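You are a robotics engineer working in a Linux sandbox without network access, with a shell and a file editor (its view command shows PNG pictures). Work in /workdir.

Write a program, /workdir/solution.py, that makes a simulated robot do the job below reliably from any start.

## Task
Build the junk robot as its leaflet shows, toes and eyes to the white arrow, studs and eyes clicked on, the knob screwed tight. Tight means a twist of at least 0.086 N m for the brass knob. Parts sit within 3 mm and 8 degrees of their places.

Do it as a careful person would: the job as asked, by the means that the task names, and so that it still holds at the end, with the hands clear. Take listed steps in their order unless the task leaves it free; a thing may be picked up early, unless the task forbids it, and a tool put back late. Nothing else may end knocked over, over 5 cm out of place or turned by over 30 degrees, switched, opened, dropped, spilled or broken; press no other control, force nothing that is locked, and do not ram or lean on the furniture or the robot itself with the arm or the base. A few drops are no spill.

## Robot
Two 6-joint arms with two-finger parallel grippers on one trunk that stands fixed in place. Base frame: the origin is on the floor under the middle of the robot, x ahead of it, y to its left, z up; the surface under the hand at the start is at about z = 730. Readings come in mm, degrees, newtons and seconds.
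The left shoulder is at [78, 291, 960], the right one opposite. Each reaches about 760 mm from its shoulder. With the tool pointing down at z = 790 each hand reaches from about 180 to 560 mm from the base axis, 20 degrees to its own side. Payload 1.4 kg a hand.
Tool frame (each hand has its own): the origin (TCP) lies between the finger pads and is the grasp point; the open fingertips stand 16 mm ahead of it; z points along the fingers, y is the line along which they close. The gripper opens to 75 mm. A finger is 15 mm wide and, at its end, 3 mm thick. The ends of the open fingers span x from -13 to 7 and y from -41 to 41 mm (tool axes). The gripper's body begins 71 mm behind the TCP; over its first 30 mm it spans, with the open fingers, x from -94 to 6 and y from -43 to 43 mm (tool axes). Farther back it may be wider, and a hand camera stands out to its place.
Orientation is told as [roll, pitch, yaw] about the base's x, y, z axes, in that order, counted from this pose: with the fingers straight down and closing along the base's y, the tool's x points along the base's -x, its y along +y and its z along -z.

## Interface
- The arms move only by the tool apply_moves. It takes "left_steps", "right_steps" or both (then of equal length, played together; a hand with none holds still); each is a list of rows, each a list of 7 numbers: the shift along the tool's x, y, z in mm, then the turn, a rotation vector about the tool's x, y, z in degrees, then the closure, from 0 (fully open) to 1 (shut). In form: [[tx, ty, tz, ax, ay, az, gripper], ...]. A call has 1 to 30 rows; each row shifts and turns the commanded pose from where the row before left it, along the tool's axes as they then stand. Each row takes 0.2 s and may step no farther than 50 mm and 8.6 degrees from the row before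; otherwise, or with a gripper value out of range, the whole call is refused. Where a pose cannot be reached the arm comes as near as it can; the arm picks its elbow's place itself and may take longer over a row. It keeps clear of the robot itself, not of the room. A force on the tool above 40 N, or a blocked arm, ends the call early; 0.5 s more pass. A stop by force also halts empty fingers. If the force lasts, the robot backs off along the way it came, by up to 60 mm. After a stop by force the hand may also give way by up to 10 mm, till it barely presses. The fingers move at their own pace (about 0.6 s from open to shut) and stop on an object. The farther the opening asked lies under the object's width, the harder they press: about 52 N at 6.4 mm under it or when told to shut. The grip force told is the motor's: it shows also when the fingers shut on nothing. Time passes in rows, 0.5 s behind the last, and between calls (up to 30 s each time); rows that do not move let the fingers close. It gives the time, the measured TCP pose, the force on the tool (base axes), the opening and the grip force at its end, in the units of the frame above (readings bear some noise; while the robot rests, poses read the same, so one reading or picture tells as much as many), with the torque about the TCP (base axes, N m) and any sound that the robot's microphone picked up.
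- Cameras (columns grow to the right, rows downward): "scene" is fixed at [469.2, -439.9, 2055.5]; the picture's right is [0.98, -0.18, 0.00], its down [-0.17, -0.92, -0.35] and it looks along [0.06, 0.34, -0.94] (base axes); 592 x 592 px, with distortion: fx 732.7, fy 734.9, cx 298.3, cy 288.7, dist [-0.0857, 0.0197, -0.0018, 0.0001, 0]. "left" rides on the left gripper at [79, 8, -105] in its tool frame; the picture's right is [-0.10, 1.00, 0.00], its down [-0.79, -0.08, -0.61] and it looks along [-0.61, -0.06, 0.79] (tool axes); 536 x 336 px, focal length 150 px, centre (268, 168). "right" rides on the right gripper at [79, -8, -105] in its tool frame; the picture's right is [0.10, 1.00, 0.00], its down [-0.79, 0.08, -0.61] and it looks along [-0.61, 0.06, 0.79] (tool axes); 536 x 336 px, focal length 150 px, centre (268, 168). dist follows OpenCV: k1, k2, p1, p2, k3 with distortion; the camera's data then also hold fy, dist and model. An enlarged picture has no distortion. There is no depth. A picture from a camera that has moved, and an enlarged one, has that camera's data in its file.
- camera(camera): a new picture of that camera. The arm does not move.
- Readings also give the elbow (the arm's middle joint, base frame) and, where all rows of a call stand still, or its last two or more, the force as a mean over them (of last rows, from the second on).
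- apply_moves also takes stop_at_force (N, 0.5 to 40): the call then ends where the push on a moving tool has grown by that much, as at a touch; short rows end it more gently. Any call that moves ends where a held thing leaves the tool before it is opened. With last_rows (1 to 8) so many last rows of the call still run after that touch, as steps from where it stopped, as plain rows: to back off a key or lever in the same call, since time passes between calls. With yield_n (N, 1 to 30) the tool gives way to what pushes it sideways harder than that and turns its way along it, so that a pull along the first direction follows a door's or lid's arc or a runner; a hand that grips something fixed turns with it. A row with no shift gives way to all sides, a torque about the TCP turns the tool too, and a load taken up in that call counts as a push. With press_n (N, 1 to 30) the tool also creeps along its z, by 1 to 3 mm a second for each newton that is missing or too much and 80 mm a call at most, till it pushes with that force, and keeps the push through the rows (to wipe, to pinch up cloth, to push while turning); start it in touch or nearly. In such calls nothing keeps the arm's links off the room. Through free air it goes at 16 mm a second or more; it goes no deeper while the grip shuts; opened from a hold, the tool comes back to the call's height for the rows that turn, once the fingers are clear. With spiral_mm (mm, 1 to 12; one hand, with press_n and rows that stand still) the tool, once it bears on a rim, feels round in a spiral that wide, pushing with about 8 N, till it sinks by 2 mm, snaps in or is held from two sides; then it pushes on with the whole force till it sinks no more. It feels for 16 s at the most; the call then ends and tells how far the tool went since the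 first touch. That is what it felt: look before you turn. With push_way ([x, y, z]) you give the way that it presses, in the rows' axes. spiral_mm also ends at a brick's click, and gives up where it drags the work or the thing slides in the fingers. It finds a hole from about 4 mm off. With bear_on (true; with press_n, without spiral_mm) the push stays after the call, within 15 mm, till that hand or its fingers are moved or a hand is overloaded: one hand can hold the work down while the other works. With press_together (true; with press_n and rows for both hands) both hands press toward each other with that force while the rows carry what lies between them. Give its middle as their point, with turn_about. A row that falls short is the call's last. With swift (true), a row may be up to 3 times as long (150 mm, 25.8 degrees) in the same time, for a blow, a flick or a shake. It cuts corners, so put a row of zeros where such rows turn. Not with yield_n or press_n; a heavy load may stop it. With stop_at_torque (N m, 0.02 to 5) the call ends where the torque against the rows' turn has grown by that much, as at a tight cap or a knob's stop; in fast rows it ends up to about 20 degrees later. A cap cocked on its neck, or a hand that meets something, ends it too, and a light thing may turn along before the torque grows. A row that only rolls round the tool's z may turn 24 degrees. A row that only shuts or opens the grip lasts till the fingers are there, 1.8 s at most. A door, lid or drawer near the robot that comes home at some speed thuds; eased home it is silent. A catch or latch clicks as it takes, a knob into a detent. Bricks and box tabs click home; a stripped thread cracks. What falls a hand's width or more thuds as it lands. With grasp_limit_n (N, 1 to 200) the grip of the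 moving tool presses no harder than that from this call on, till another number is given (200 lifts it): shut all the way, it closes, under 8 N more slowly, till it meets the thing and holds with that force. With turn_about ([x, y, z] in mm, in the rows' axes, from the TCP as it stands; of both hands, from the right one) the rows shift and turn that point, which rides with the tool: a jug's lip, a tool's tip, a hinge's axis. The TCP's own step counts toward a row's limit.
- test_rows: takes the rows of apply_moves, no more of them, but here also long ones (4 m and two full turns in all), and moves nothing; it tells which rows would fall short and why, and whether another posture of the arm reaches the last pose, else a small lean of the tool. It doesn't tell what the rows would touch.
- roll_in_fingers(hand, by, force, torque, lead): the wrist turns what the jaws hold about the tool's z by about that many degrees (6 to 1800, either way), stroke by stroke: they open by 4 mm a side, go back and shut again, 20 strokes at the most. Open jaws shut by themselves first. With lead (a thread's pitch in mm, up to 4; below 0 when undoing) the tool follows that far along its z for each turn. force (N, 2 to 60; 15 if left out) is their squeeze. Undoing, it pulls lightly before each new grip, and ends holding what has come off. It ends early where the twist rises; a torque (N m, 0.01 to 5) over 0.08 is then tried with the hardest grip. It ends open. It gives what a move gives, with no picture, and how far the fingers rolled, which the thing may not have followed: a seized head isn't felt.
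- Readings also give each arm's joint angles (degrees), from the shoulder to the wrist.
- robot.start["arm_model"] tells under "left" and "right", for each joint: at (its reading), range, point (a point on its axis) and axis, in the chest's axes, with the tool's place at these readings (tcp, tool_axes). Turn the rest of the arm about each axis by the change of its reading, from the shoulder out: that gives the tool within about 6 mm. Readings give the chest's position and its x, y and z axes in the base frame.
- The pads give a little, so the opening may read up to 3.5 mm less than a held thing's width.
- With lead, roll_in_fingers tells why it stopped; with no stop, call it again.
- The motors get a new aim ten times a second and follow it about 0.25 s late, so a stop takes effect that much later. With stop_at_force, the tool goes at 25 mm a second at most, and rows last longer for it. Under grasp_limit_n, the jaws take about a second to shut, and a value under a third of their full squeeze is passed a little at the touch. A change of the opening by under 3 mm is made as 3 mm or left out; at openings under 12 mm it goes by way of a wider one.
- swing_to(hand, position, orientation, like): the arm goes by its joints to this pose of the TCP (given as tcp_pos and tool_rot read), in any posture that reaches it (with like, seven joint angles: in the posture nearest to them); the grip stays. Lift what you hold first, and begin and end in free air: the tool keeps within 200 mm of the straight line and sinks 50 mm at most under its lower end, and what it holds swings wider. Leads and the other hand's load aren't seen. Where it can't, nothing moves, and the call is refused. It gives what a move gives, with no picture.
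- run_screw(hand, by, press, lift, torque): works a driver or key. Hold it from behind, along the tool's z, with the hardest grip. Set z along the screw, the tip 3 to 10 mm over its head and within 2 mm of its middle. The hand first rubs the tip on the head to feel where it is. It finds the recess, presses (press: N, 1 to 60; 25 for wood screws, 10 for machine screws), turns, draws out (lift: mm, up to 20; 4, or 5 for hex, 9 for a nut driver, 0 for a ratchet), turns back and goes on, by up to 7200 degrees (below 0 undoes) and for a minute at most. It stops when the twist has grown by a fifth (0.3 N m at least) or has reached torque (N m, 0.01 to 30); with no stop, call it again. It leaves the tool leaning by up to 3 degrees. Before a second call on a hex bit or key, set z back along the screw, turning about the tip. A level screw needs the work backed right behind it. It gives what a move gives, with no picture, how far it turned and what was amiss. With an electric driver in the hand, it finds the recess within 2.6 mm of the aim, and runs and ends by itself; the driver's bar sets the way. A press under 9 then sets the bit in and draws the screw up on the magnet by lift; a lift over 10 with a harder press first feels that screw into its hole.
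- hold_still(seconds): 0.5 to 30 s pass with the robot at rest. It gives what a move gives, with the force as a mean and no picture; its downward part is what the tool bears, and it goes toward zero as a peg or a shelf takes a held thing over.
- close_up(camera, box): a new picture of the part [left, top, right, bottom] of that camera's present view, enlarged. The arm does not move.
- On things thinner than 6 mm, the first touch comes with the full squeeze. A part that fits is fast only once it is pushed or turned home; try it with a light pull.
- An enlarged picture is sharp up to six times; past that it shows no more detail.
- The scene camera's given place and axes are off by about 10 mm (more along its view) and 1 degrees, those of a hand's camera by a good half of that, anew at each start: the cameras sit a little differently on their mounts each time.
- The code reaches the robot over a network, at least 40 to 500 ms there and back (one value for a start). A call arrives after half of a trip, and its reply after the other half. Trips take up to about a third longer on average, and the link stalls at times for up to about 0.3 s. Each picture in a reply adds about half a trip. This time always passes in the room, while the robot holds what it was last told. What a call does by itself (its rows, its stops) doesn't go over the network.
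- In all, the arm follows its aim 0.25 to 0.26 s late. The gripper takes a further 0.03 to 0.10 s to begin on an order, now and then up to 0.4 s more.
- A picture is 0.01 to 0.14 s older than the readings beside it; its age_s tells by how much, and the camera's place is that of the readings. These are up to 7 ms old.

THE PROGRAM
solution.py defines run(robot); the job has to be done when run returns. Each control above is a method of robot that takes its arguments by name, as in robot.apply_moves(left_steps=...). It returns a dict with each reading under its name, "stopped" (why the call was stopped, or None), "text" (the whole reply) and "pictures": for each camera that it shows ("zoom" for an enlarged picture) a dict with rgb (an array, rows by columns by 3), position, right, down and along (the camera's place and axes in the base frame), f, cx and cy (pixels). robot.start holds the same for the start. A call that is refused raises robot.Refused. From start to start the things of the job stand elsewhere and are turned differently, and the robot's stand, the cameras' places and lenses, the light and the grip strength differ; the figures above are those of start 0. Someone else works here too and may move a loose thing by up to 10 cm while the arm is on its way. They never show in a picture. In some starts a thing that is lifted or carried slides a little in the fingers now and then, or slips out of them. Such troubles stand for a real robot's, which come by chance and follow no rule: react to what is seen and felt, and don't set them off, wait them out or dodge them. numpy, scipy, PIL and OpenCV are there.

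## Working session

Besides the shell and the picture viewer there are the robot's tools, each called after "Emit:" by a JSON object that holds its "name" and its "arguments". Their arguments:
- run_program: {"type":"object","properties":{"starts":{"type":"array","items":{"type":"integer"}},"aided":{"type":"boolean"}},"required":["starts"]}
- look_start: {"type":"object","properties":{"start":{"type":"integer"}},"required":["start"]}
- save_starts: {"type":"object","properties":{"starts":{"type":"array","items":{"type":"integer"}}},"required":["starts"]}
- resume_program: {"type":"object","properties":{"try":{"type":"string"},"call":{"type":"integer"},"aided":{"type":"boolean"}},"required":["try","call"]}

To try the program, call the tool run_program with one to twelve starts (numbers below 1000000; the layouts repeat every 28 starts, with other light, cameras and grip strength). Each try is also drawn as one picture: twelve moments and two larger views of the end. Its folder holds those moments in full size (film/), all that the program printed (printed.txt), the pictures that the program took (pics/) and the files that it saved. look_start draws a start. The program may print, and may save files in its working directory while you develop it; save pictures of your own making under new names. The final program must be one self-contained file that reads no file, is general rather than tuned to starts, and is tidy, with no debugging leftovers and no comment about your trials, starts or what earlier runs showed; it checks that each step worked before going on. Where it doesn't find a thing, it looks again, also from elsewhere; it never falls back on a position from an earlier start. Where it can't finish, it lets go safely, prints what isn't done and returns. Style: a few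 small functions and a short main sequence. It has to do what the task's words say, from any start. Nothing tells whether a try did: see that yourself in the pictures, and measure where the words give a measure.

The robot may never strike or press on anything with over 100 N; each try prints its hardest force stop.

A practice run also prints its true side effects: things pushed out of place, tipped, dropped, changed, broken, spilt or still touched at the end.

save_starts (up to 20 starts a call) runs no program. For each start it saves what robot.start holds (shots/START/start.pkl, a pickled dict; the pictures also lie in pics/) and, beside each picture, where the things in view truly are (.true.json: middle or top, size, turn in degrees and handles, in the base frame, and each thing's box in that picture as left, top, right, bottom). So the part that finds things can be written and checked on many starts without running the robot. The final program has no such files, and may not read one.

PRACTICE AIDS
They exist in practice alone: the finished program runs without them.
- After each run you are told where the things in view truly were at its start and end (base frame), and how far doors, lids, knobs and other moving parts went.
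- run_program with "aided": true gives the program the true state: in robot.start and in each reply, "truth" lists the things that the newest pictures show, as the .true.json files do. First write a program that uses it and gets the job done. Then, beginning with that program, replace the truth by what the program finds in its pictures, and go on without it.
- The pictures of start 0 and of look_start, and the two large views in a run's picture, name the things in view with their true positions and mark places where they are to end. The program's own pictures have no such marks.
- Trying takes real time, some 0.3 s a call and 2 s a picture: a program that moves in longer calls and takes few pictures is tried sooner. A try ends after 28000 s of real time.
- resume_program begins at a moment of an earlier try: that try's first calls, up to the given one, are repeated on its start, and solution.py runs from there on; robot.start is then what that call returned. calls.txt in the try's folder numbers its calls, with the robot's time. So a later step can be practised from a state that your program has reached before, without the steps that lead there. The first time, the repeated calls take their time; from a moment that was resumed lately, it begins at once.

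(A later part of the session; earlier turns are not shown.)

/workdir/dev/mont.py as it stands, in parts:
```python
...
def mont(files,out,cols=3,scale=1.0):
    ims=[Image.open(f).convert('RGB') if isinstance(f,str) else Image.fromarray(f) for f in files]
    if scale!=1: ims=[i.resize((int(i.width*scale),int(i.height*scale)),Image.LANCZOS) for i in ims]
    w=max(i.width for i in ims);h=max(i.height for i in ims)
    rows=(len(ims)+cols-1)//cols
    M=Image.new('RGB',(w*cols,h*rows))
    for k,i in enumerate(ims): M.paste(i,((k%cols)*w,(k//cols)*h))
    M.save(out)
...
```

Emit:
{"name": "run_program", "arguments": {"starts": [318,319,320,321,322,323,324,325,326,327,328,329], "aided": false}}

```text
start 318: the program ran to its end; ended at 3121 s after 1753 calls; force stops 0; side effects: none; picture: runs/049_start318/film.png
truly, at the start (base frame, mm): iron stand middle [456.0, 103.0, 791.0], turned -45.0 degrees; copper shoe middle [373.0, 44.0, 748.0], turned 22.0 degrees; red cotton reel middle [309.0, 138.0, 758.0], turned 15.0 degrees; china bead middle [527.0, 176.0, 749.0], turned 5.0 degrees; copper shoe middle [240.0, 23.0, 745.0], turned 125.0 degrees; red cotton reel middle [516.0, 33.0, 758.0], turned -35.0 degrees; china bead middle [591.0, -110.0, 749.0], turned -29.0 degrees; tea tin middle [382.0, 280.0, 824.0], turned -45.0 degrees; spring arm middle [633.0, 27.0, 748.0], turned -45.0 degrees; spring arm middle [667.0, -45.0, 744.0], turned 22.0 degrees; red cog middle [341.0, -58.0, 748.0], turned 152.0 degrees; collar cog middle [474.0, 238.0, 748.0], turned -48.0 degrees; spice tin middle [589.0, 77.0, 760.0], turned -45.0 degrees; bell dome middle [299.0, 245.0, 753.0], turned -45.0 degrees; blue bead middle [423.0, -52.0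, 749.0], turned -84.0 degrees; shoulder stud middle [238.0, 86.0, 748.0], turned -53.0 degrees
truly, at the end (base frame, mm): iron stand middle [453.0, 104.0, 791.0], turned -41.0 degrees; copper shoe middle [431.0, 109.0, 764.0], turned -45.0 degrees; red cotton reel middle [439.0, 117.0, 786.0], turned 18.0 degrees; china bead middle [439.0, 117.0, 809.0], turned -5.0 degrees; copper shoe middle [461.0, 84.0, 764.0], turned -39.0 degrees; red cotton reel middle [468.0, 92.0, 786.0], turned -44.0 degrees; china bead middle [468.0, 92.0, 809.0], turned 10.0 degrees; tea tin middle [449.0, 99.0, 898.0], turned -43.0 degrees; spring arm middle [485.0, 75.0, 831.0], turned 47.0 degrees; spring arm middle [422.0, 133.0, 831.0], turned -133.0 degrees; red cog middle [434.0, 83.0, 857.0], turned 137.0 degrees; collar cog middle [454.0, 104.0, 892.0], turned -72.0 degrees; spice tin middle [451.0, 101.0, 916.0], turned -41.0 degrees; bell dome middle [453.0, 104.0, 945.0], turned -26.0 degrees; blue bead middle [454.0, 104.0, 963.0], turned -69.0 degrees; shoulder stud middle [432.0, 124.0, 892.0], turned 85.0 degrees
Trying again: the left arm falls short
The junk robot is built.

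start 319: the program ran to its end; ended at 3290 s after 1595 calls; force stops 0; side effects: none; picture: runs/049_start319/film.png
truly, at the start (base frame, mm): iron stand middle [423.0, 135.0, 791.0], turned -44.0 degrees; copper shoe middle [240.0, 19.0, 742.0], turned 43.0 degrees; red cotton reel middle [284.0, 95.0, 758.0], turned -124.0 degrees; china bead middle [315.0, -24.0, 749.0], turned -62.0 degrees; copper shoe middle [552.0, -73.0, 748.0], turned 147.0 degrees; red cotton reel middle [494.0, 9.0, 758.0], turned -102.0 degrees; china bead middle [512.0, -129.0, 749.0], turned 15.0 degrees; tea tin middle [359.0, 290.0, 824.0], turned 131.0 degrees; spring arm middle [600.0, 62.0, 748.0], turned -44.0 degrees; spring arm middle [614.0, -18.0, 748.0], turned -60.0 degrees; red cog middle [429.0, -4.0, 748.0], turned -47.0 degrees; collar cog middle [508.0, 213.0, 748.0], turned -155.0 degrees; spice tin middle [556.0, 112.0, 760.0], turned -44.0 degrees; bell dome middle [263.0, 275.0, 753.0], turned -44.0 degrees; blue bead middle [206.0, 190.0, 749.0], turned 73.0 degrees; shoulder stud middle [228.0, 92.0, 748.0], turned -126.0 degrees
truly, at the end (base frame, mm): iron stand middle [437.0, 133.0, 791.0], turned -49.0 degrees; copper shoe middle [441.0, 111.0, 764.0], turned -49.0 degrees; red cotton reel middle [424.0, 147.0, 786.0], turned -111.0 degrees; china bead middle [424.0, 147.0, 809.0], turned -50.0 degrees; copper shoe middle [417.0, 139.0, 764.0], turned -46.0 degrees; red cotton reel middle [450.0, 118.0, 786.0], turned -92.0 degrees; china bead middle [450.0, 118.0, 809.0], turned 37.0 degrees; tea tin middle [431.0, 129.0, 898.0], turned -51.0 degrees; spring arm middle [464.0, 100.0, 831.0], turned 39.0 degrees;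 spring arm middle [410.0, 167.0, 831.0], turned -141.0 degrees; red cog middle [415.0, 115.0, 857.0], turned -51.0 degrees; collar cog middle [437.0, 133.0, 892.0], turned -152.0 degrees; spice tin middle [434.0, 131.0, 916.0], turned -51.0 degrees; bell dome middle [437.0, 133.0, 945.0], turned -7.0 degrees; blue bead middle [437.0, 133.0, 963.0], turned -98.0 degrees; shoulder stud middle [419.0, 156.0, 892.0], turned 3.0 degrees
Trying again: the copper shoe does not lie as expected
Trying again: the left arm falls short
Trying again: the left arm falls short
The junk robot is built.

start 320: the program ran to its end; ended at 3648 s after 1685 calls; force stops 0; side effects: none; picture: runs/049_start320/film.png
truly, at the start (base frame, mm): iron stand middle [473.0, 153.0, 791.0], turned 56.0 degrees; copper shoe middle [352.0, -75.0, 748.0], turned -143.0 degrees; red cotton reel middle [422.0, 49.0, 758.0], turned -31.0 degrees; china bead middle [366.0, 98.0, 749.0], turned -169.0 degrees; copper shoe middle [320.0, 15.0, 748.0], turned -79.0 degrees; red cotton reel middle [586.0, -6.0, 758.0], turned 39.0 degrees; china bead middle [488.0, -91.0, 749.0], turned 148.0 degrees; tea tin middle [350.0, 340.0, 824.0], turned 118.0 degrees; spring arm middle [645.0, -51.0, 746.0], turned 92.0 degrees; spring arm middle [723.0, 7.0, 736.0], turned 142.0 degrees; red cog middle [549.0, 33.0, 748.0], turned 121.0 degrees; collar cog middle [280.0, 82.0, 748.0], turned -72.0 degrees; spice tin middle [589.0, 77.0, 760.0], turned -45.0 degrees; bell dome middle [299.0, 245.0, 753.0], turned -45.0 degrees; blue bead middle [240.0, 43.0, 749.0], turned -83.0 degrees; shoulder stud middle [252.0, 185.0, 748.0], turned -145.0 degrees
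truly, at the end (base frame, mm): iron stand middle [468.0, 144.0, 791.0], turned 167.0 degrees; copper shoe middle [452.0, 159.0, 764.0], turned 165.0 degrees; red cotton reel middle [487.0, 140.0, 786.0], turned 95.0 degrees; china bead middle [487.0, 139.0, 809.0], turned -46.0 degrees; copper shoe middle [489.0, 150.0, 764.0], turned 165.0 degrees; red cotton reel middle [449.0, 149.0, 786.0], turned 147.0 degrees; china bead middle [449.0, 149.0, 809.0], turned -78.0 degrees; tea tin middle [470.0, 150.0, 898.0], turned 166.0 degrees; spring arm middle [510.0, 133.0, 831.0], turned 76.0 degrees; spring arm middle [426.0, 154.0, 831.0], turned -104.0 degrees; red cog middle [475.0, 171.0, 857.0], turned 166.0 degrees; collar cog middle [468.0, 144.0, 892.0], turned -26.0 degrees; spice tin middle [469.0, 148.0, 916.0], turned 168.0 degrees; bell dome middle [468.0, 144.0, 945.0], turned -28.0 degrees; blue bead middle [468.0, 144.0, 963.0], turned -38.0 degrees; shoulder stud middle [496.0, 137.0, 892.0], turned -130.0 degrees
Trying again: the spring arm cannot be seated as it is held
The junk robot is built.

start 321: the program ran to its end; ended at 3065 s after 1866 calls; force stops 0; side effects: none; picture: runs/049_start321/film.png
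truly, at the start (base frame, mm): iron stand middle [443.0, 182.0, 791.0], turned -46.0 degrees; copper shoe middle [334.0, 97.0, 748.0], turned -171.0 degrees; red cotton reel middle [320.0, 162.0, 758.0], turned 149.0 degrees; china bead middle [400.0, 58.0, 749.0], turned -100.0 degrees; copper shoe middle [364.0, -32.0, 746.0], turned 155.0 degrees; red cotton reel middle [259.0, 95.0, 758.0], turned 63.0 degrees; china bead middle [509.0, -101.0, 749.0], turned -106.0 degrees; tea tin middle [373.0, 361.0, 824.0], turned -46.0 degrees; spring arm middle [623.0, 180.0, 748.0], turned -131.0 degrees; spring arm middle [634.0, 74.0, 748.0], turned 14.0 degrees; red cog middle [334.0, 280.0, 748.0], turned -18.0 degrees; collar cog middle [548.0, 239.0, 748.0], turned 133.0 degrees; spice tin middle [576.0, 154.0, 760.0], turned -46.0 degrees; bell dome middle [289.0, 328.0, 753.0], turned -46.0 degrees; blue bead middle [220.0, 262.0, 749.0], turned -177.0 degrees; shoulder stud middle [277.0, 230.0, 748.0], turned 20.0 degrees
truly, at the end (base frame, mm): iron stand middle [451.0, 173.0, 791.0], turned 49.0 degrees; copper shoe middle [472.0, 181.0, 764.0], turned 50.0 degrees; red cotton reel middle [439.0, 159.0, 786.0], turned -116.0 degrees; china bead middle [439.0, 158.0, 809.0], turned 54.0 degrees; copper shoe middle [447.0, 152.0, 764.0], turned 49.0 degrees; red cotton reel middle [463.0, 188.0, 786.0], turned -164.0 degrees; china bead middle [463.0, 188.0, 809.0], turned 6.0 degrees; tea tin middle [456.0, 168.0, 898.0], turned 48.0 degrees; spring arm middle [422.0, 141.0, 831.0], turned -42.0 degrees; spring arm middle [480.0, 204.0, 831.0], turned 138.0 degrees; red cog middle [471.0, 154.0, 857.0], turned -132.0 degrees; collar cog middle [450.0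, 173.0, 892.0], turned 172.0 degrees; spice tin middle [453.0, 171.0, 916.0], turned 48.0 degrees; bell dome middle [450.0, 173.0, 945.0], turned -101.0 degrees; blue bead middle [451.0, 173.0, 963.0], turned -114.0 degrees; shoulder stud middle [431.0, 151.0, 892.0], turned -97.0 degrees
Trying again: the left arm has met something
Trying again: the right arm would pass its limits
Trying again: the eye is not between the fingers
The junk robot is built.

start 322: the program ran to its end; ended at 3481 s after 1785 calls; force stops 0; side effects: none; picture: runs/049_start322/film.png
truly, at the start (base frame, mm): iron stand middle [456.0, 103.0, 791.0], turned -45.0 degrees; copper shoe middle [302.0, -44.0, 742.0], turned -152.0 degrees; red cotton reel middle [239.0, 136.0, 758.0], turned -89.0 degrees; china bead middle [356.0, 128.0, 749.0], turned 20.0 degrees; copper shoe middle [418.0, -121.0, 748.0], turned 127.0 degrees; red cotton reel middle [330.0, 4.0, 758.0], turned 139.0 degrees; china bead middle [538.0, -131.0, 749.0], turned 36.0 degrees; tea tin middle [382.0, 280.0, 824.0], turned -45.0 degrees; spring arm middle [567.0, -33.0, 748.0], turned -30.0 degrees; spring arm middle [628.0, -83.0, 744.0], turned -68.0 degrees; red cog middle [411.0, -35.0, 748.0], turned 57.0 degrees; collar cog middle [356.0, 193.0, 748.0], turned -45.0 degrees; spice tin middle [589.0, 77.0, 760.0], turned -45.0 degrees; bell dome middle [299.0, 245.0, 753.0], turned -45.0 degrees; blue bead middle [503.0, 208.0, 749.0], turned 77.0 degrees; shoulder stud middle [276.0, 200.0, 748.0], turned -25.0 degrees
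truly, at the end (base frame, mm): iron stand middle [444.0, 110.0, 791.0], turned -35.0 degrees; copper shoe middle [422.0, 113.0, 764.0], turned -39.0 degrees; red cotton reel middle [460.0, 99.0, 786.0], turned 3.0 degrees; china bead middle [428.0, 121.0, 809.0], turned 57.0 degrees; copper shoe middle [453.0, 90.0, 764.0], turned -36.0 degrees; red cotton reel middle [428.0, 121.0, 786.0], turned 161.0 degrees; china bead middle [460.0, 99.0, 809.0], turned 74.0 degrees; tea tin middle [440.0, 104.0, 898.0], turned -37.0 degrees; spring arm middle [410.0, 136.0, 831.0], turned -127.0 degrees; spring arm middle [479.0, 84.0, 831.0], turned 53.0 degrees; red cog middle [427.0, 87.0, 857.0], turned -37.0 degrees; collar cog middle [444.0, 110.0, 892.0], turned -15.0 degrees; spice tin middle [442.0, 107.0, 916.0], turned -37.0 degrees; bell dome middle [444.0, 110.0, 945.0], turned -8.0 degrees; blue bead middle [444.0, 110.0, 963.0], turned 65.0 degrees; shoulder stud middle [421.0, 127.0, 892.0], turned 86.0 degrees
Trying again: the left arm falls short
Trying again: the spring arm does not go onto its peg
Trying again: the spice tin does not lie as expected
The junk robot is built.

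start 323: the program ran to its end; ended at 3844 s after 1841 calls; force stops 0; side effects: none; picture: runs/049_start323/film.png
truly, at the start (base frame, mm): iron stand middle [456.0, 173.0, 791.0], turned -45.0 degrees; copper shoe middle [531.0, 260.0, 748.0], turned 171.0 degrees; red cotton reel middle [380.0, 35.0, 758.0], turned 77.0 degrees; china bead middle [237.0, 132.0, 749.0], turned -87.0 degrees; copper shoe middle [445.0, -27.0, 748.0], turned -34.0 degrees; red cotton reel middle [371.0, 243.0, 758.0], turned -137.0 degrees; china bead middle [482.0, 64.0, 749.0], turned 159.0 degrees; tea tin middle [382.0, 351.0, 824.0], turned -45.0 degrees; spring arm middle [551.0, 76.0, 748.0], turned -109.0 degrees; spring arm middle [684.0, 39.0, 744.0], turned -98.0 degrees; red cog middle [322.0, 202.0, 748.0], turned 54.0 degrees; collar cog middle [300.0, 39.0, 745.0], turned 54.0 degrees; spice tin middle [589.0, 148.0, 760.0], turned -45.0 degrees; bell dome middle [299.0, 316.0, 753.0], turned -45.0 degrees; blue bead middle [261.0, 100.0, 749.0], turned 145.0 degrees; shoulder stud middle [235.0, 288.0, 748.0], turned 61.0 degrees
truly, at the end (base frame, mm): iron stand middle [465.0, 180.0, 791.0], turned -113.0 degrees; copper shoe middle [448.0, 167.0, 764.0], turned -112.0 degrees; red cotton reel middle [472.0, 198.0, 786.0], turned 25.0 degrees; china bead middle [473.0, 198.0, 809.0], turned -158.0 degrees; copper shoe middle [462.0, 202.0, 764.0], turned -113.0 degrees; red cotton reel middle [457.0, 163.0, 786.0], turned 131.0 degrees; china bead middle [458.0, 162.0, 809.0], turned 105.0 degrees; tea tin middle [459.0, 183.0, 898.0], turned -115.0 degrees; spring arm middle [447.0, 142.0, 831.0], turned -25.0 degrees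; red cog middle [440.0, 192.0, 857.0], turned -115.0 degrees; collar cog middle [465.0, 181.0, 892.0], turned 159.0 degrees; spice tin middle [462.0, 182.0, 916.0], turned -115.0 degrees; bell dome middle [465.0, 181.0, 945.0], turned -39.0 degrees; blue bead middle [465.0, 180.0, 963.0], turned 176.0 degrees; shoulder stud middle [453.0, 154.0, 892.0], turned -84.0 degrees; shoulder stud middle [477.0, 207.0, 892.0], turned -52.0 degrees
Trying again: the right arm falls short
Trying again: the spring arm does not lie as expected
Trying again: the right arm would pass its limits
The junk robot is built.

start 324: the program ran to its end; ended at 3716 s after 1718 calls; force stops 0; side effects: none; picture: runs/049_start324/film.png
truly, at the start (base frame, mm): iron stand middle [421.0, 138.0, 791.0], turned -45.0 degrees; copper shoe middle [317.0, 94.0, 748.0], turned -78.0 degrees; red cotton reel middle [214.0, 98.0, 758.0], turned 45.0 degrees; china bead middle [298.0, 11.0, 749.0], turned -5.0 degrees; copper shoe middle [495.0, -154.0, 745.0], turned -124.0 degrees; red cotton reel middle [228.0, 233.0, 758.0], turned -64.0 degrees; china bead middle [237.0, 177.0, 749.0], turned 12.0 degrees; tea tin middle [346.0, 315.0, 824.0], turned -45.0 degrees; spring arm middle [597.0, 63.0, 748.0], turned -45.0 degrees; spring arm middle [633.0, 27.0, 748.0], turned -45.0 degrees; red cog middle [497.0, 56.0, 748.0], turned 18.0 degrees; collar cog middle [448.0, 30.0, 748.0], turned -46.0 degrees; spice tin middle [554.0, 113.0, 760.0], turned -45.0 degrees; bell dome middle [264.0, 281.0, 753.0], turned -45.0 degrees; blue bead middle [314.0, 232.0, 749.0], turned 29.0 degrees; shoulder stud middle [344.0, 20.0, 748.0], turned -18.0 degrees
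truly, at the end (base frame, mm): iron stand middle [431.0, 126.0, 791.0], turned 43.0 degrees; copper shoe middle [452.0, 131.0, 764.0], turned 44.0 degrees; red cotton reel middle [445.0, 139.0, 786.0], turned 73.0 degrees; china bead middle [417.0, 112.0, 809.0], turned 97.0 degrees; copper shoe middle [424.0, 105.0, 764.0], turned 41.0 degrees; red cotton reel middle [417.0, 112.0, 786.0], turned 69.0 degrees; china bead middle [445.0, 139.0, 809.0], turned 68.0 degrees; tea tin middle [435.0, 120.0, 898.0], turned 42.0 degrees; spring arm middle [463.0, 154.0, 831.0], turned 132.0 degrees; spring arm middle [398.0, 97.0, 831.0], turned -48.0 degrees; red cog middle [449.0, 104.0, 857.0], turned -139.0 degrees; collar cog middle [430.0, 126.0, 892.0], turned -89.0 degrees; spice tin middle [432.0, 123.0, 916.0], turned 42.0 degrees; bell dome middle [430.0, 126.0, 945.0], turned -1.0 degrees; blue bead middle [430.0, 126.0, 963.0], turned 28.0 degrees; shoulder stud middle [409.0, 106.0, 892.0], turned -155.0 degrees
Trying again: the left arm falls short
Trying again: the eye has been moved
Trying again: the red cog does not show on its peg
The junk robot is built.

start 325: the program ran to its end; ended at 3925 s after 2442 calls; force stops 0; side effects: none; picture: runs/049_start325/film.png
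truly, at the start (base frame, mm): iron stand middle [562.0, 138.0, 791.0], turned -45.0 degrees; copper shoe middle [699.0, -45.0, 748.0], turned 175.0 degrees; red cotton reel middle [371.0, -8.0, 743.0], turned -38.0 degrees; china bead middle [561.0, 268.0, 749.0], turned -67.0 degrees; copper shoe middle [366.0, 216.0, 748.0], turned -150.0 degrees; red cotton reel middle [457.0, 37.0, 758.0], turned 137.0 degrees; china bead middle [505.0, -59.0, 749.0], turned 175.0 degrees; tea tin middle [488.0, 315.0, 824.0], turned -45.0 degrees; spring arm middle [602.0, -5.0, 748.0], turned 55.0 degrees; spring arm middle [610.0, -128.0, 748.0], turned -55.0 degrees; red cog middle [620.0, 50.0, 748.0], turned -166.0 degrees; collar cog middle [446.0, 224.0, 748.0], turned -112.0 degrees; spice tin middle [695.0, 113.0, 760.0], turned -45.0 degrees; bell dome middle [405.0, 281.0, 753.0], turned -45.0 degrees; blue bead middle [424.0, 128.0, 749.0], turned 109.0 degrees; shoulder stud middle [351.0, 269.0, 748.0], turned -104.0 degrees
truly, at the end (base frame, mm): iron stand middle [534.0, 151.0, 791.0], turned -122.0 degrees; copper shoe middle [515.0, 140.0, 764.0], turned -121.0 degrees; red cotton reel middle [524.0, 134.0, 786.0], turned -107.0 degrees; china bead middle [544.0, 167.0, 809.0], turned -70.0 degrees; copper shoe middle [534.0, 173.0, 764.0], turned -120.0 degrees; red cotton reel middle [544.0, 167.0, 786.0], turned 96.0 degrees; china bead middle [525.0, 135.0, 809.0], turned 126.0 degrees; tea tin middle [529.0, 155.0, 898.0], turned -123.0 degrees; spring arm middle [511.0, 115.0, 831.0], turned -33.0 degrees; red cog middle [511.0, 167.0, 857.0], turned 57.0 degrees; collar cog middle [535.0, 151.0, 892.0], turned -129.0 degrees; spice tin middle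 [532.0, 153.0, 916.0], turned -124.0 degrees; bell dome middle [535.0, 151.0, 945.0], turned -65.0 degrees; blue bead middle [535.0, 151.0, 963.0], turned 121.0 degrees; shoulder stud middle [518.0, 127.0, 892.0], turned -169.0 degrees; shoulder stud middle [550.0, 175.0, 892.0], turned 149.0 degrees
Trying again: the copper shoe lies the other way round
Trying again: the eye does not lie as expected
Trying again: the eye does not lie as expected
Trying again: the eye has been moved
Trying again: the right arm would pass its limits
The junk robot is built.

start 326: the program ran to its end; ended at 3128 s after 1505 calls; force stops 0; side effects: none; picture: runs/049_start326/film.png
truly, at the start (base frame, mm): iron stand middle [448.0, 118.0, 791.0], turned -44.0 degrees; copper shoe middle [338.0, 70.0, 748.0], turned -18.0 degrees; red cotton reel middle [352.0, 9.0, 758.0], turned -179.0 degrees; china bead middle [509.0, 193.0, 749.0], turned 149.0 degrees; copper shoe middle [296.0, -29.0, 744.0], turned -90.0 degrees; red cotton reel middle [454.0, -12.0, 758.0], turned -139.0 degrees; china bead middle [457.0, -101.0, 749.0], turned -44.0 degrees; tea tin middle [409.0, 285.0, 824.0], turned -51.0 degrees; spring arm middle [625.0, 44.0, 748.0], turned -44.0 degrees; spring arm middle [535.0, -94.0, 748.0], turned -114.0 degrees; red cog middle [240.0, 128.0, 748.0], turned 66.0 degrees; collar cog middle [361.0, -76.0, 748.0], turned 148.0 degrees; spice tin middle [581.0, 94.0, 760.0], turned -44.0 degrees; bell dome middle [289.0, 259.0, 753.0], turned -44.0 degrees; blue bead middle [257.0, 39.0, 749.0], turned 117.0 degrees; shoulder stud middle [399.0, -52.0, 748.0], turned -167.0 degrees
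truly, at the end (base frame, mm): iron stand middle [450.0, 122.0, 791.0], turned -49.0 degrees; copper shoe middle [429.0, 129.0, 764.0], turned -48.0 degrees; red cotton reel middle [437.0, 137.0, 786.0], turned -170.0 degrees; china bead middle [437.0, 137.0, 809.0], turned 133.0 degrees; copper shoe middle [454.0, 101.0, 764.0], turned -50.0 degrees; red cotton reel middle [463.0, 108.0, 786.0], turned -124.0 degrees; china bead middle [463.0, 108.0, 809.0], turned -35.0 degrees; tea tin middle [445.0, 117.0, 898.0], turned -51.0 degrees; spring arm middle [423.0, 155.0, 831.0], turned -140.0 degrees; spring arm middle [478.0, 88.0, 831.0], turned -141.0 degrees; red cog middle [428.0, 104.0, 857.0], turned -50.0 degrees; collar cog middle [450.0, 122.0, 892.0], turned 164.0 degrees; spice tin middle [447.0, 120.0, 916.0], turned -50.0 degrees; bell dome middle [450.0, 122.0, 945.0], turned -35.0 degrees; blue bead middle [450.0, 122.0, 963.0], turned 147.0 degrees; shoulder stud middle [432.0, 144.0, 892.0], turned -172.0 degrees
Trying again: stopped in row 6 (right hand): the held thing left the tool; the commanded pose is now the measured one
The junk robot is built.

start 327: the program ran to its end; ended at 3160 s after 1719 calls; force stops 0; side effects: none; picture: runs/049_start327/film.png
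truly, at the start (base frame, mm): iron stand middle [442.0, 114.0, 791.0], turned -149.0 degrees; copper shoe middle [248.0, 39.0, 748.0], turned -8.0 degrees; red cotton reel middle [504.0, -57.0, 758.0], turned 19.0 degrees; china bead middle [298.0, 74.0, 749.0], turned -131.0 degrees; copper shoe middle [342.0, -81.0, 744.0], turned -42.0 degrees; red cotton reel middle [440.0, -160.0, 758.0], turned -65.0 degrees; china bead middle [404.0, -122.0, 749.0], turned -142.0 degrees; tea tin middle [339.0, 332.0, 824.0], turned 156.0 degrees; spring arm middle [615.0, 7.0, 748.0], turned 161.0 degrees; spring arm middle [539.0, -130.0, 748.0], turned 17.0 degrees; red cog middle [499.0, 229.0, 748.0], turned 159.0 degrees; collar cog middle [326.0, 163.0, 748.0], turned -33.0 degrees; spice tin middle [589.0, 77.0, 760.0], turned -45.0 degrees; bell dome middle [299.0, 245.0, 753.0], turned -45.0 degrees; blue bead middle [214.0, 252.0, 737.0], turned 60.0 degrees; shoulder stud middle [443.0, -81.0, 748.0], turned -54.0 degrees
truly, at the end (base frame, mm): iron stand middle [441.0, 112.0, 791.0], turned -123.0 degrees; copper shoe middle [442.0, 134.0, 764.0], turned -124.0 degrees; red cotton reel middle [451.0, 128.0, 786.0], turned 34.0 degrees; china bead middle [451.0, 128.0, 809.0], turned -91.0 degrees; copper shoe middle [421.0, 102.0, 764.0], turned -124.0 degrees; red cotton reel middle [431.0, 96.0, 786.0], turned -8.0 degrees; china bead middle [431.0, 96.0, 809.0], turned -88.0 degrees; tea tin middle [435.0, 115.0, 898.0], turned -125.0 degrees; spring arm middle [416.0, 76.0, 831.0], turned -35.0 degrees; spring arm middle [466.0, 147.0, 831.0], turned 145.0 degrees; red cog middle [417.0, 128.0, 857.0], turned -125.0 degrees; collar cog middle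 [441.0, 112.0, 892.0], turned 6.0 degrees; spice tin middle [438.0, 113.0, 916.0], turned -126.0 degrees; bell dome middle [441.0, 111.0, 945.0], turned -52.0 degrees; blue bead middle [441.0, 111.0, 963.0], turned -19.0 degrees; shoulder stud middle [457.0, 135.0, 892.0], turned -109.0 degrees
Trying again: stopped in row 7 (left hand): the held thing left the tool; the commanded pose is now the measured one
Trying again: the brass knob has slipped
The junk robot is built.

start 328: the program ran to its end; ended at 3446 s after 1786 calls; force stops 1, the hardest at 40 N; side effects: none; picture: runs/049_start328/film.png
truly, at the start (base frame, mm): iron stand middle [456.0, 103.0, 791.0], turned -45.0 degrees; copper shoe middle [424.0, -148.0, 748.0], turned -35.0 degrees; red cotton reel middle [330.0, 192.0, 758.0], turned -77.0 degrees; china bead middle [287.0, 6.0, 749.0], turned 6.0 degrees; copper shoe middle [344.0, -65.0, 748.0], turned 112.0 degrees; red cotton reel middle [328.0, 55.0, 758.0], turned 31.0 degrees; china bead middle [373.0, -114.0, 740.0], turned 99.0 degrees; tea tin middle [382.0, 280.0, 824.0], turned -45.0 degrees; spring arm middle [638.0, 47.0, 748.0], turned 131.0 degrees; spring arm middle [672.0, -30.0, 745.0], turned 71.0 degrees; red cog middle [507.0, -53.0, 748.0], turned 63.0 degrees; collar cog middle [525.0, 4.0, 748.0], turned -26.0 degrees; spice tin middle [589.0, 77.0, 760.0], turned -45.0 degrees; bell dome middle [299.0, 245.0, 753.0], turned -45.0 degrees; blue bead middle [252.0, 189.0, 749.0], turned -45.0 degrees; shoulder stud middle [393.0, 168.0, 748.0], turned 84.0 degrees
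truly, at the end (base frame, mm): iron stand middle [456.0, 107.0, 791.0], turned -41.0 degrees; copper shoe middle [435.0, 112.0, 764.0], turned -42.0 degrees; red cotton reel middle [471.0, 94.0, 786.0], turned -24.0 degrees; china bead middle [442.0, 120.0, 809.0], turned 30.0 degrees; copper shoe middle [463.0, 86.0, 764.0], turned -42.0 degrees; red cotton reel middle [442.0, 120.0, 786.0], turned 52.0 degrees; china bead middle [471.0, 94.0, 809.0], turned 166.0 degrees; tea tin middle [452.0, 102.0, 898.0], turned -43.0 degrees; spring arm middle [425.0, 136.0, 831.0], turned -133.0 degrees; spring arm middle [488.0, 77.0, 831.0], turned 47.0 degrees; red cog middle [437.0, 86.0, 857.0], turned -43.0 degrees; collar cog middle [457.0, 107.0, 892.0], turned -56.0 degrees; spice tin middle [454.0, 104.0, 916.0], turned -41.0 degrees; bell dome middle [457.0, 107.0, 945.0], turned -28.0 degrees; blue bead middle [456.0, 107.0, 963.0], turned 12.0 degrees; shoulder stud middle [436.0, 127.0, 892.0], turned -153.0 degrees
Trying again: stopped in row 8 (left hand): the held thing left the tool; the commanded pose is now the measured one
Trying again: the china bead does not lie as expected
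Trying again: stopped in row 2 (right hand): the force on the tool passed its limit at 40 N (the readings are from after the stop); the commanded pose is now the measured one
Trying again: no free way for the right arm
Trying again: the brass knob has slipped
Trying again: the brass knob does not lie as expected
The junk robot is built.

start 329: the program ran to its end; ended at 2749 s after 1559 calls; force stops 0; side effects: none; picture: runs/049_start329/film.png
truly, at the start (base frame, mm): iron stand middle [456.0, 103.0, 791.0], turned -45.0 degrees; copper shoe middle [383.0, -33.0, 748.0], turned -4.0 degrees; red cotton reel middle [281.0, 173.0, 758.0], turned 8.0 degrees; china bead middle [233.0, 197.0, 749.0], turned 38.0 degrees; copper shoe middle [451.0, -185.0, 745.0], turned -77.0 degrees; red cotton reel middle [278.0, 66.0, 758.0], turned -100.0 degrees; china bead middle [556.0, 30.0, 749.0], turned -8.0 degrees; tea tin middle [373.0, 318.0, 824.0], turned -63.0 degrees; spring arm middle [633.0, 27.0, 748.0], turned -45.0 degrees; spring arm middle [668.0, -8.0, 748.0], turned -45.0 degrees; red cog middle [249.0, 105.0, 748.0], turned -34.0 degrees; collar cog middle [460.0, 250.0, 748.0], turned 116.0 degrees; spice tin middle [589.0, 77.0, 760.0], turned -45.0 degrees; bell dome middle [299.0, 245.0, 753.0], turned -45.0 degrees; blue bead middle [465.0, -20.0, 749.0], turned 9.0 degrees; shoulder stud middle [258.0, 25.0, 748.0], turned 19.0 degrees
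truly, at the end (base frame, mm): iron stand middle [457.0, 107.0, 791.0], turned -53.0 degrees; copper shoe middle [437.0, 115.0, 764.0], turned -55.0 degrees; red cotton reel middle [469.0, 91.0, 786.0], turned 20.0 degrees; china bead middle [445.0, 122.0, 809.0], turned 75.0 degrees; copper shoe middle [460.0, 85.0, 764.0], turned -51.0 degrees; red cotton reel middle [446.0, 122.0, 786.0], turned -95.0 degrees; china bead middle [469.0, 91.0, 809.0], turned -45.0 degrees; tea tin middle [451.0, 103.0, 898.0], turned -55.0 degrees; spring arm middle [482.0, 72.0, 831.0], turned 35.0 degrees; spring arm middle [432.0, 142.0, 831.0], turned -145.0 degrees; red cog middle [434.0, 91.0, 857.0], turned -55.0 degrees; collar cog middle [457.0, 107.0, 892.0], turned 96.0 degrees; spice tin middle [454.0, 105.0, 916.0], turned -54.0 degrees; bell dome middle [457.0, 107.0, 945.0], turned -23.0 degrees; blue bead middle [457.0, 107.0, 963.0], turned 16.0 degrees; shoulder stud middle [440.0, 131.0, 892.0], turned 141.0 degrees
Trying again: the red cog has been moved
The junk robot is built.
```

```bash
cd /workdir/dev; cmp final.py ../solution.py && cmp ../solution.py ../runs/049_start318/solution.py && echo "solution.py is the file that ran"
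python3 - <<'E'
import glob,os,json,numpy as np
from PIL import Image,ImageDraw
from mont import mont
ims=[]
for s in range(318,330):
    fs=sorted(glob.glob(f'../runs/049_start{s}/pics/*_zoom.png'),key=lambda f:int(os.path.basename(f).split('_')[0]))
    for f in fs[-12::2]:
        im=Image.open(f).convert('RGB').rotate(180).resize((322,202),Image.LANCZOS);ImageDraw.Draw(im).text((3,3),str(s),fill=(255,0,255));ims.append(np.array(im))
mont(ims[:36],'../tmp/e1.png',6,1.0);mont(ims[36:],'../tmp/e2.png',6,1.0)
ims=[]
for s in range(318,330):
    im=Image.open(sorted(glob.glob(f'../runs/049_start{s}/film/*.png'))[-1]).convert('RGB');w,h=im.size
    a=np.array(im).astype(int);m=(a[...,0]>1.5*a[...,1])&(a[...,1]>1.35*a[...,2])&(a[...,0]>90)
    import cv2
    d=cv2.GaussianBlur(np.float32(m),(0,0),6);cy,cx=np.unravel_index(d.argmax(),d.shape)
    c=im.crop((cx-55,cy-40,cx+55,cy+75)).resize((440,460),Image.LANCZOS);ImageDraw.Draw(c).text((4,4),str(s),fill=(255,255,0));ims.append(np.array(c))
mont(ims,'../tmp/e3.png',4,1.0)
E
grep -n -A7 "^LIMB" src/3_parts.py
```

```text
solution.py is the file that ran
74:LIMB = Kind("spring arm", ("brass", lathe((7.9, 0), (8.7, 0.8), (8.7, 11.2), (7.9, 12))),
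75-            ("coil", lathe((3, 7), (3, 56), at=(0, 0, 6), along=-Y)), bore(2.8, 12),
76-            ("brass", box((-8.7, 8.7), (-64.4, -55.4), (0.1, 11.9), 0.8)),
77-            *[("brass", box((s * 8.7, s * 4.3), (-75.7, -63.4), (2.2, 9.8), 0.6)) for s in (1, -1)],
78-            rests=(0, 90), plain=False, ends_alike=True, swing=90,
79-            grips=[((0, 0, 6), 17.4, [0, -20, 20, -40, 40]), ((0, -62, 6), 17.4, [0]), ((0, -30, 6), 6, [0]),
80-                   *[((0, -34, 6), 6, [0], tilt) for tilt in (60, 90, 120)]])
81-COLLAR = Kind("collar cog", *cog("brass", 16.95, 3.3), rests=(0, 135, 180),
```

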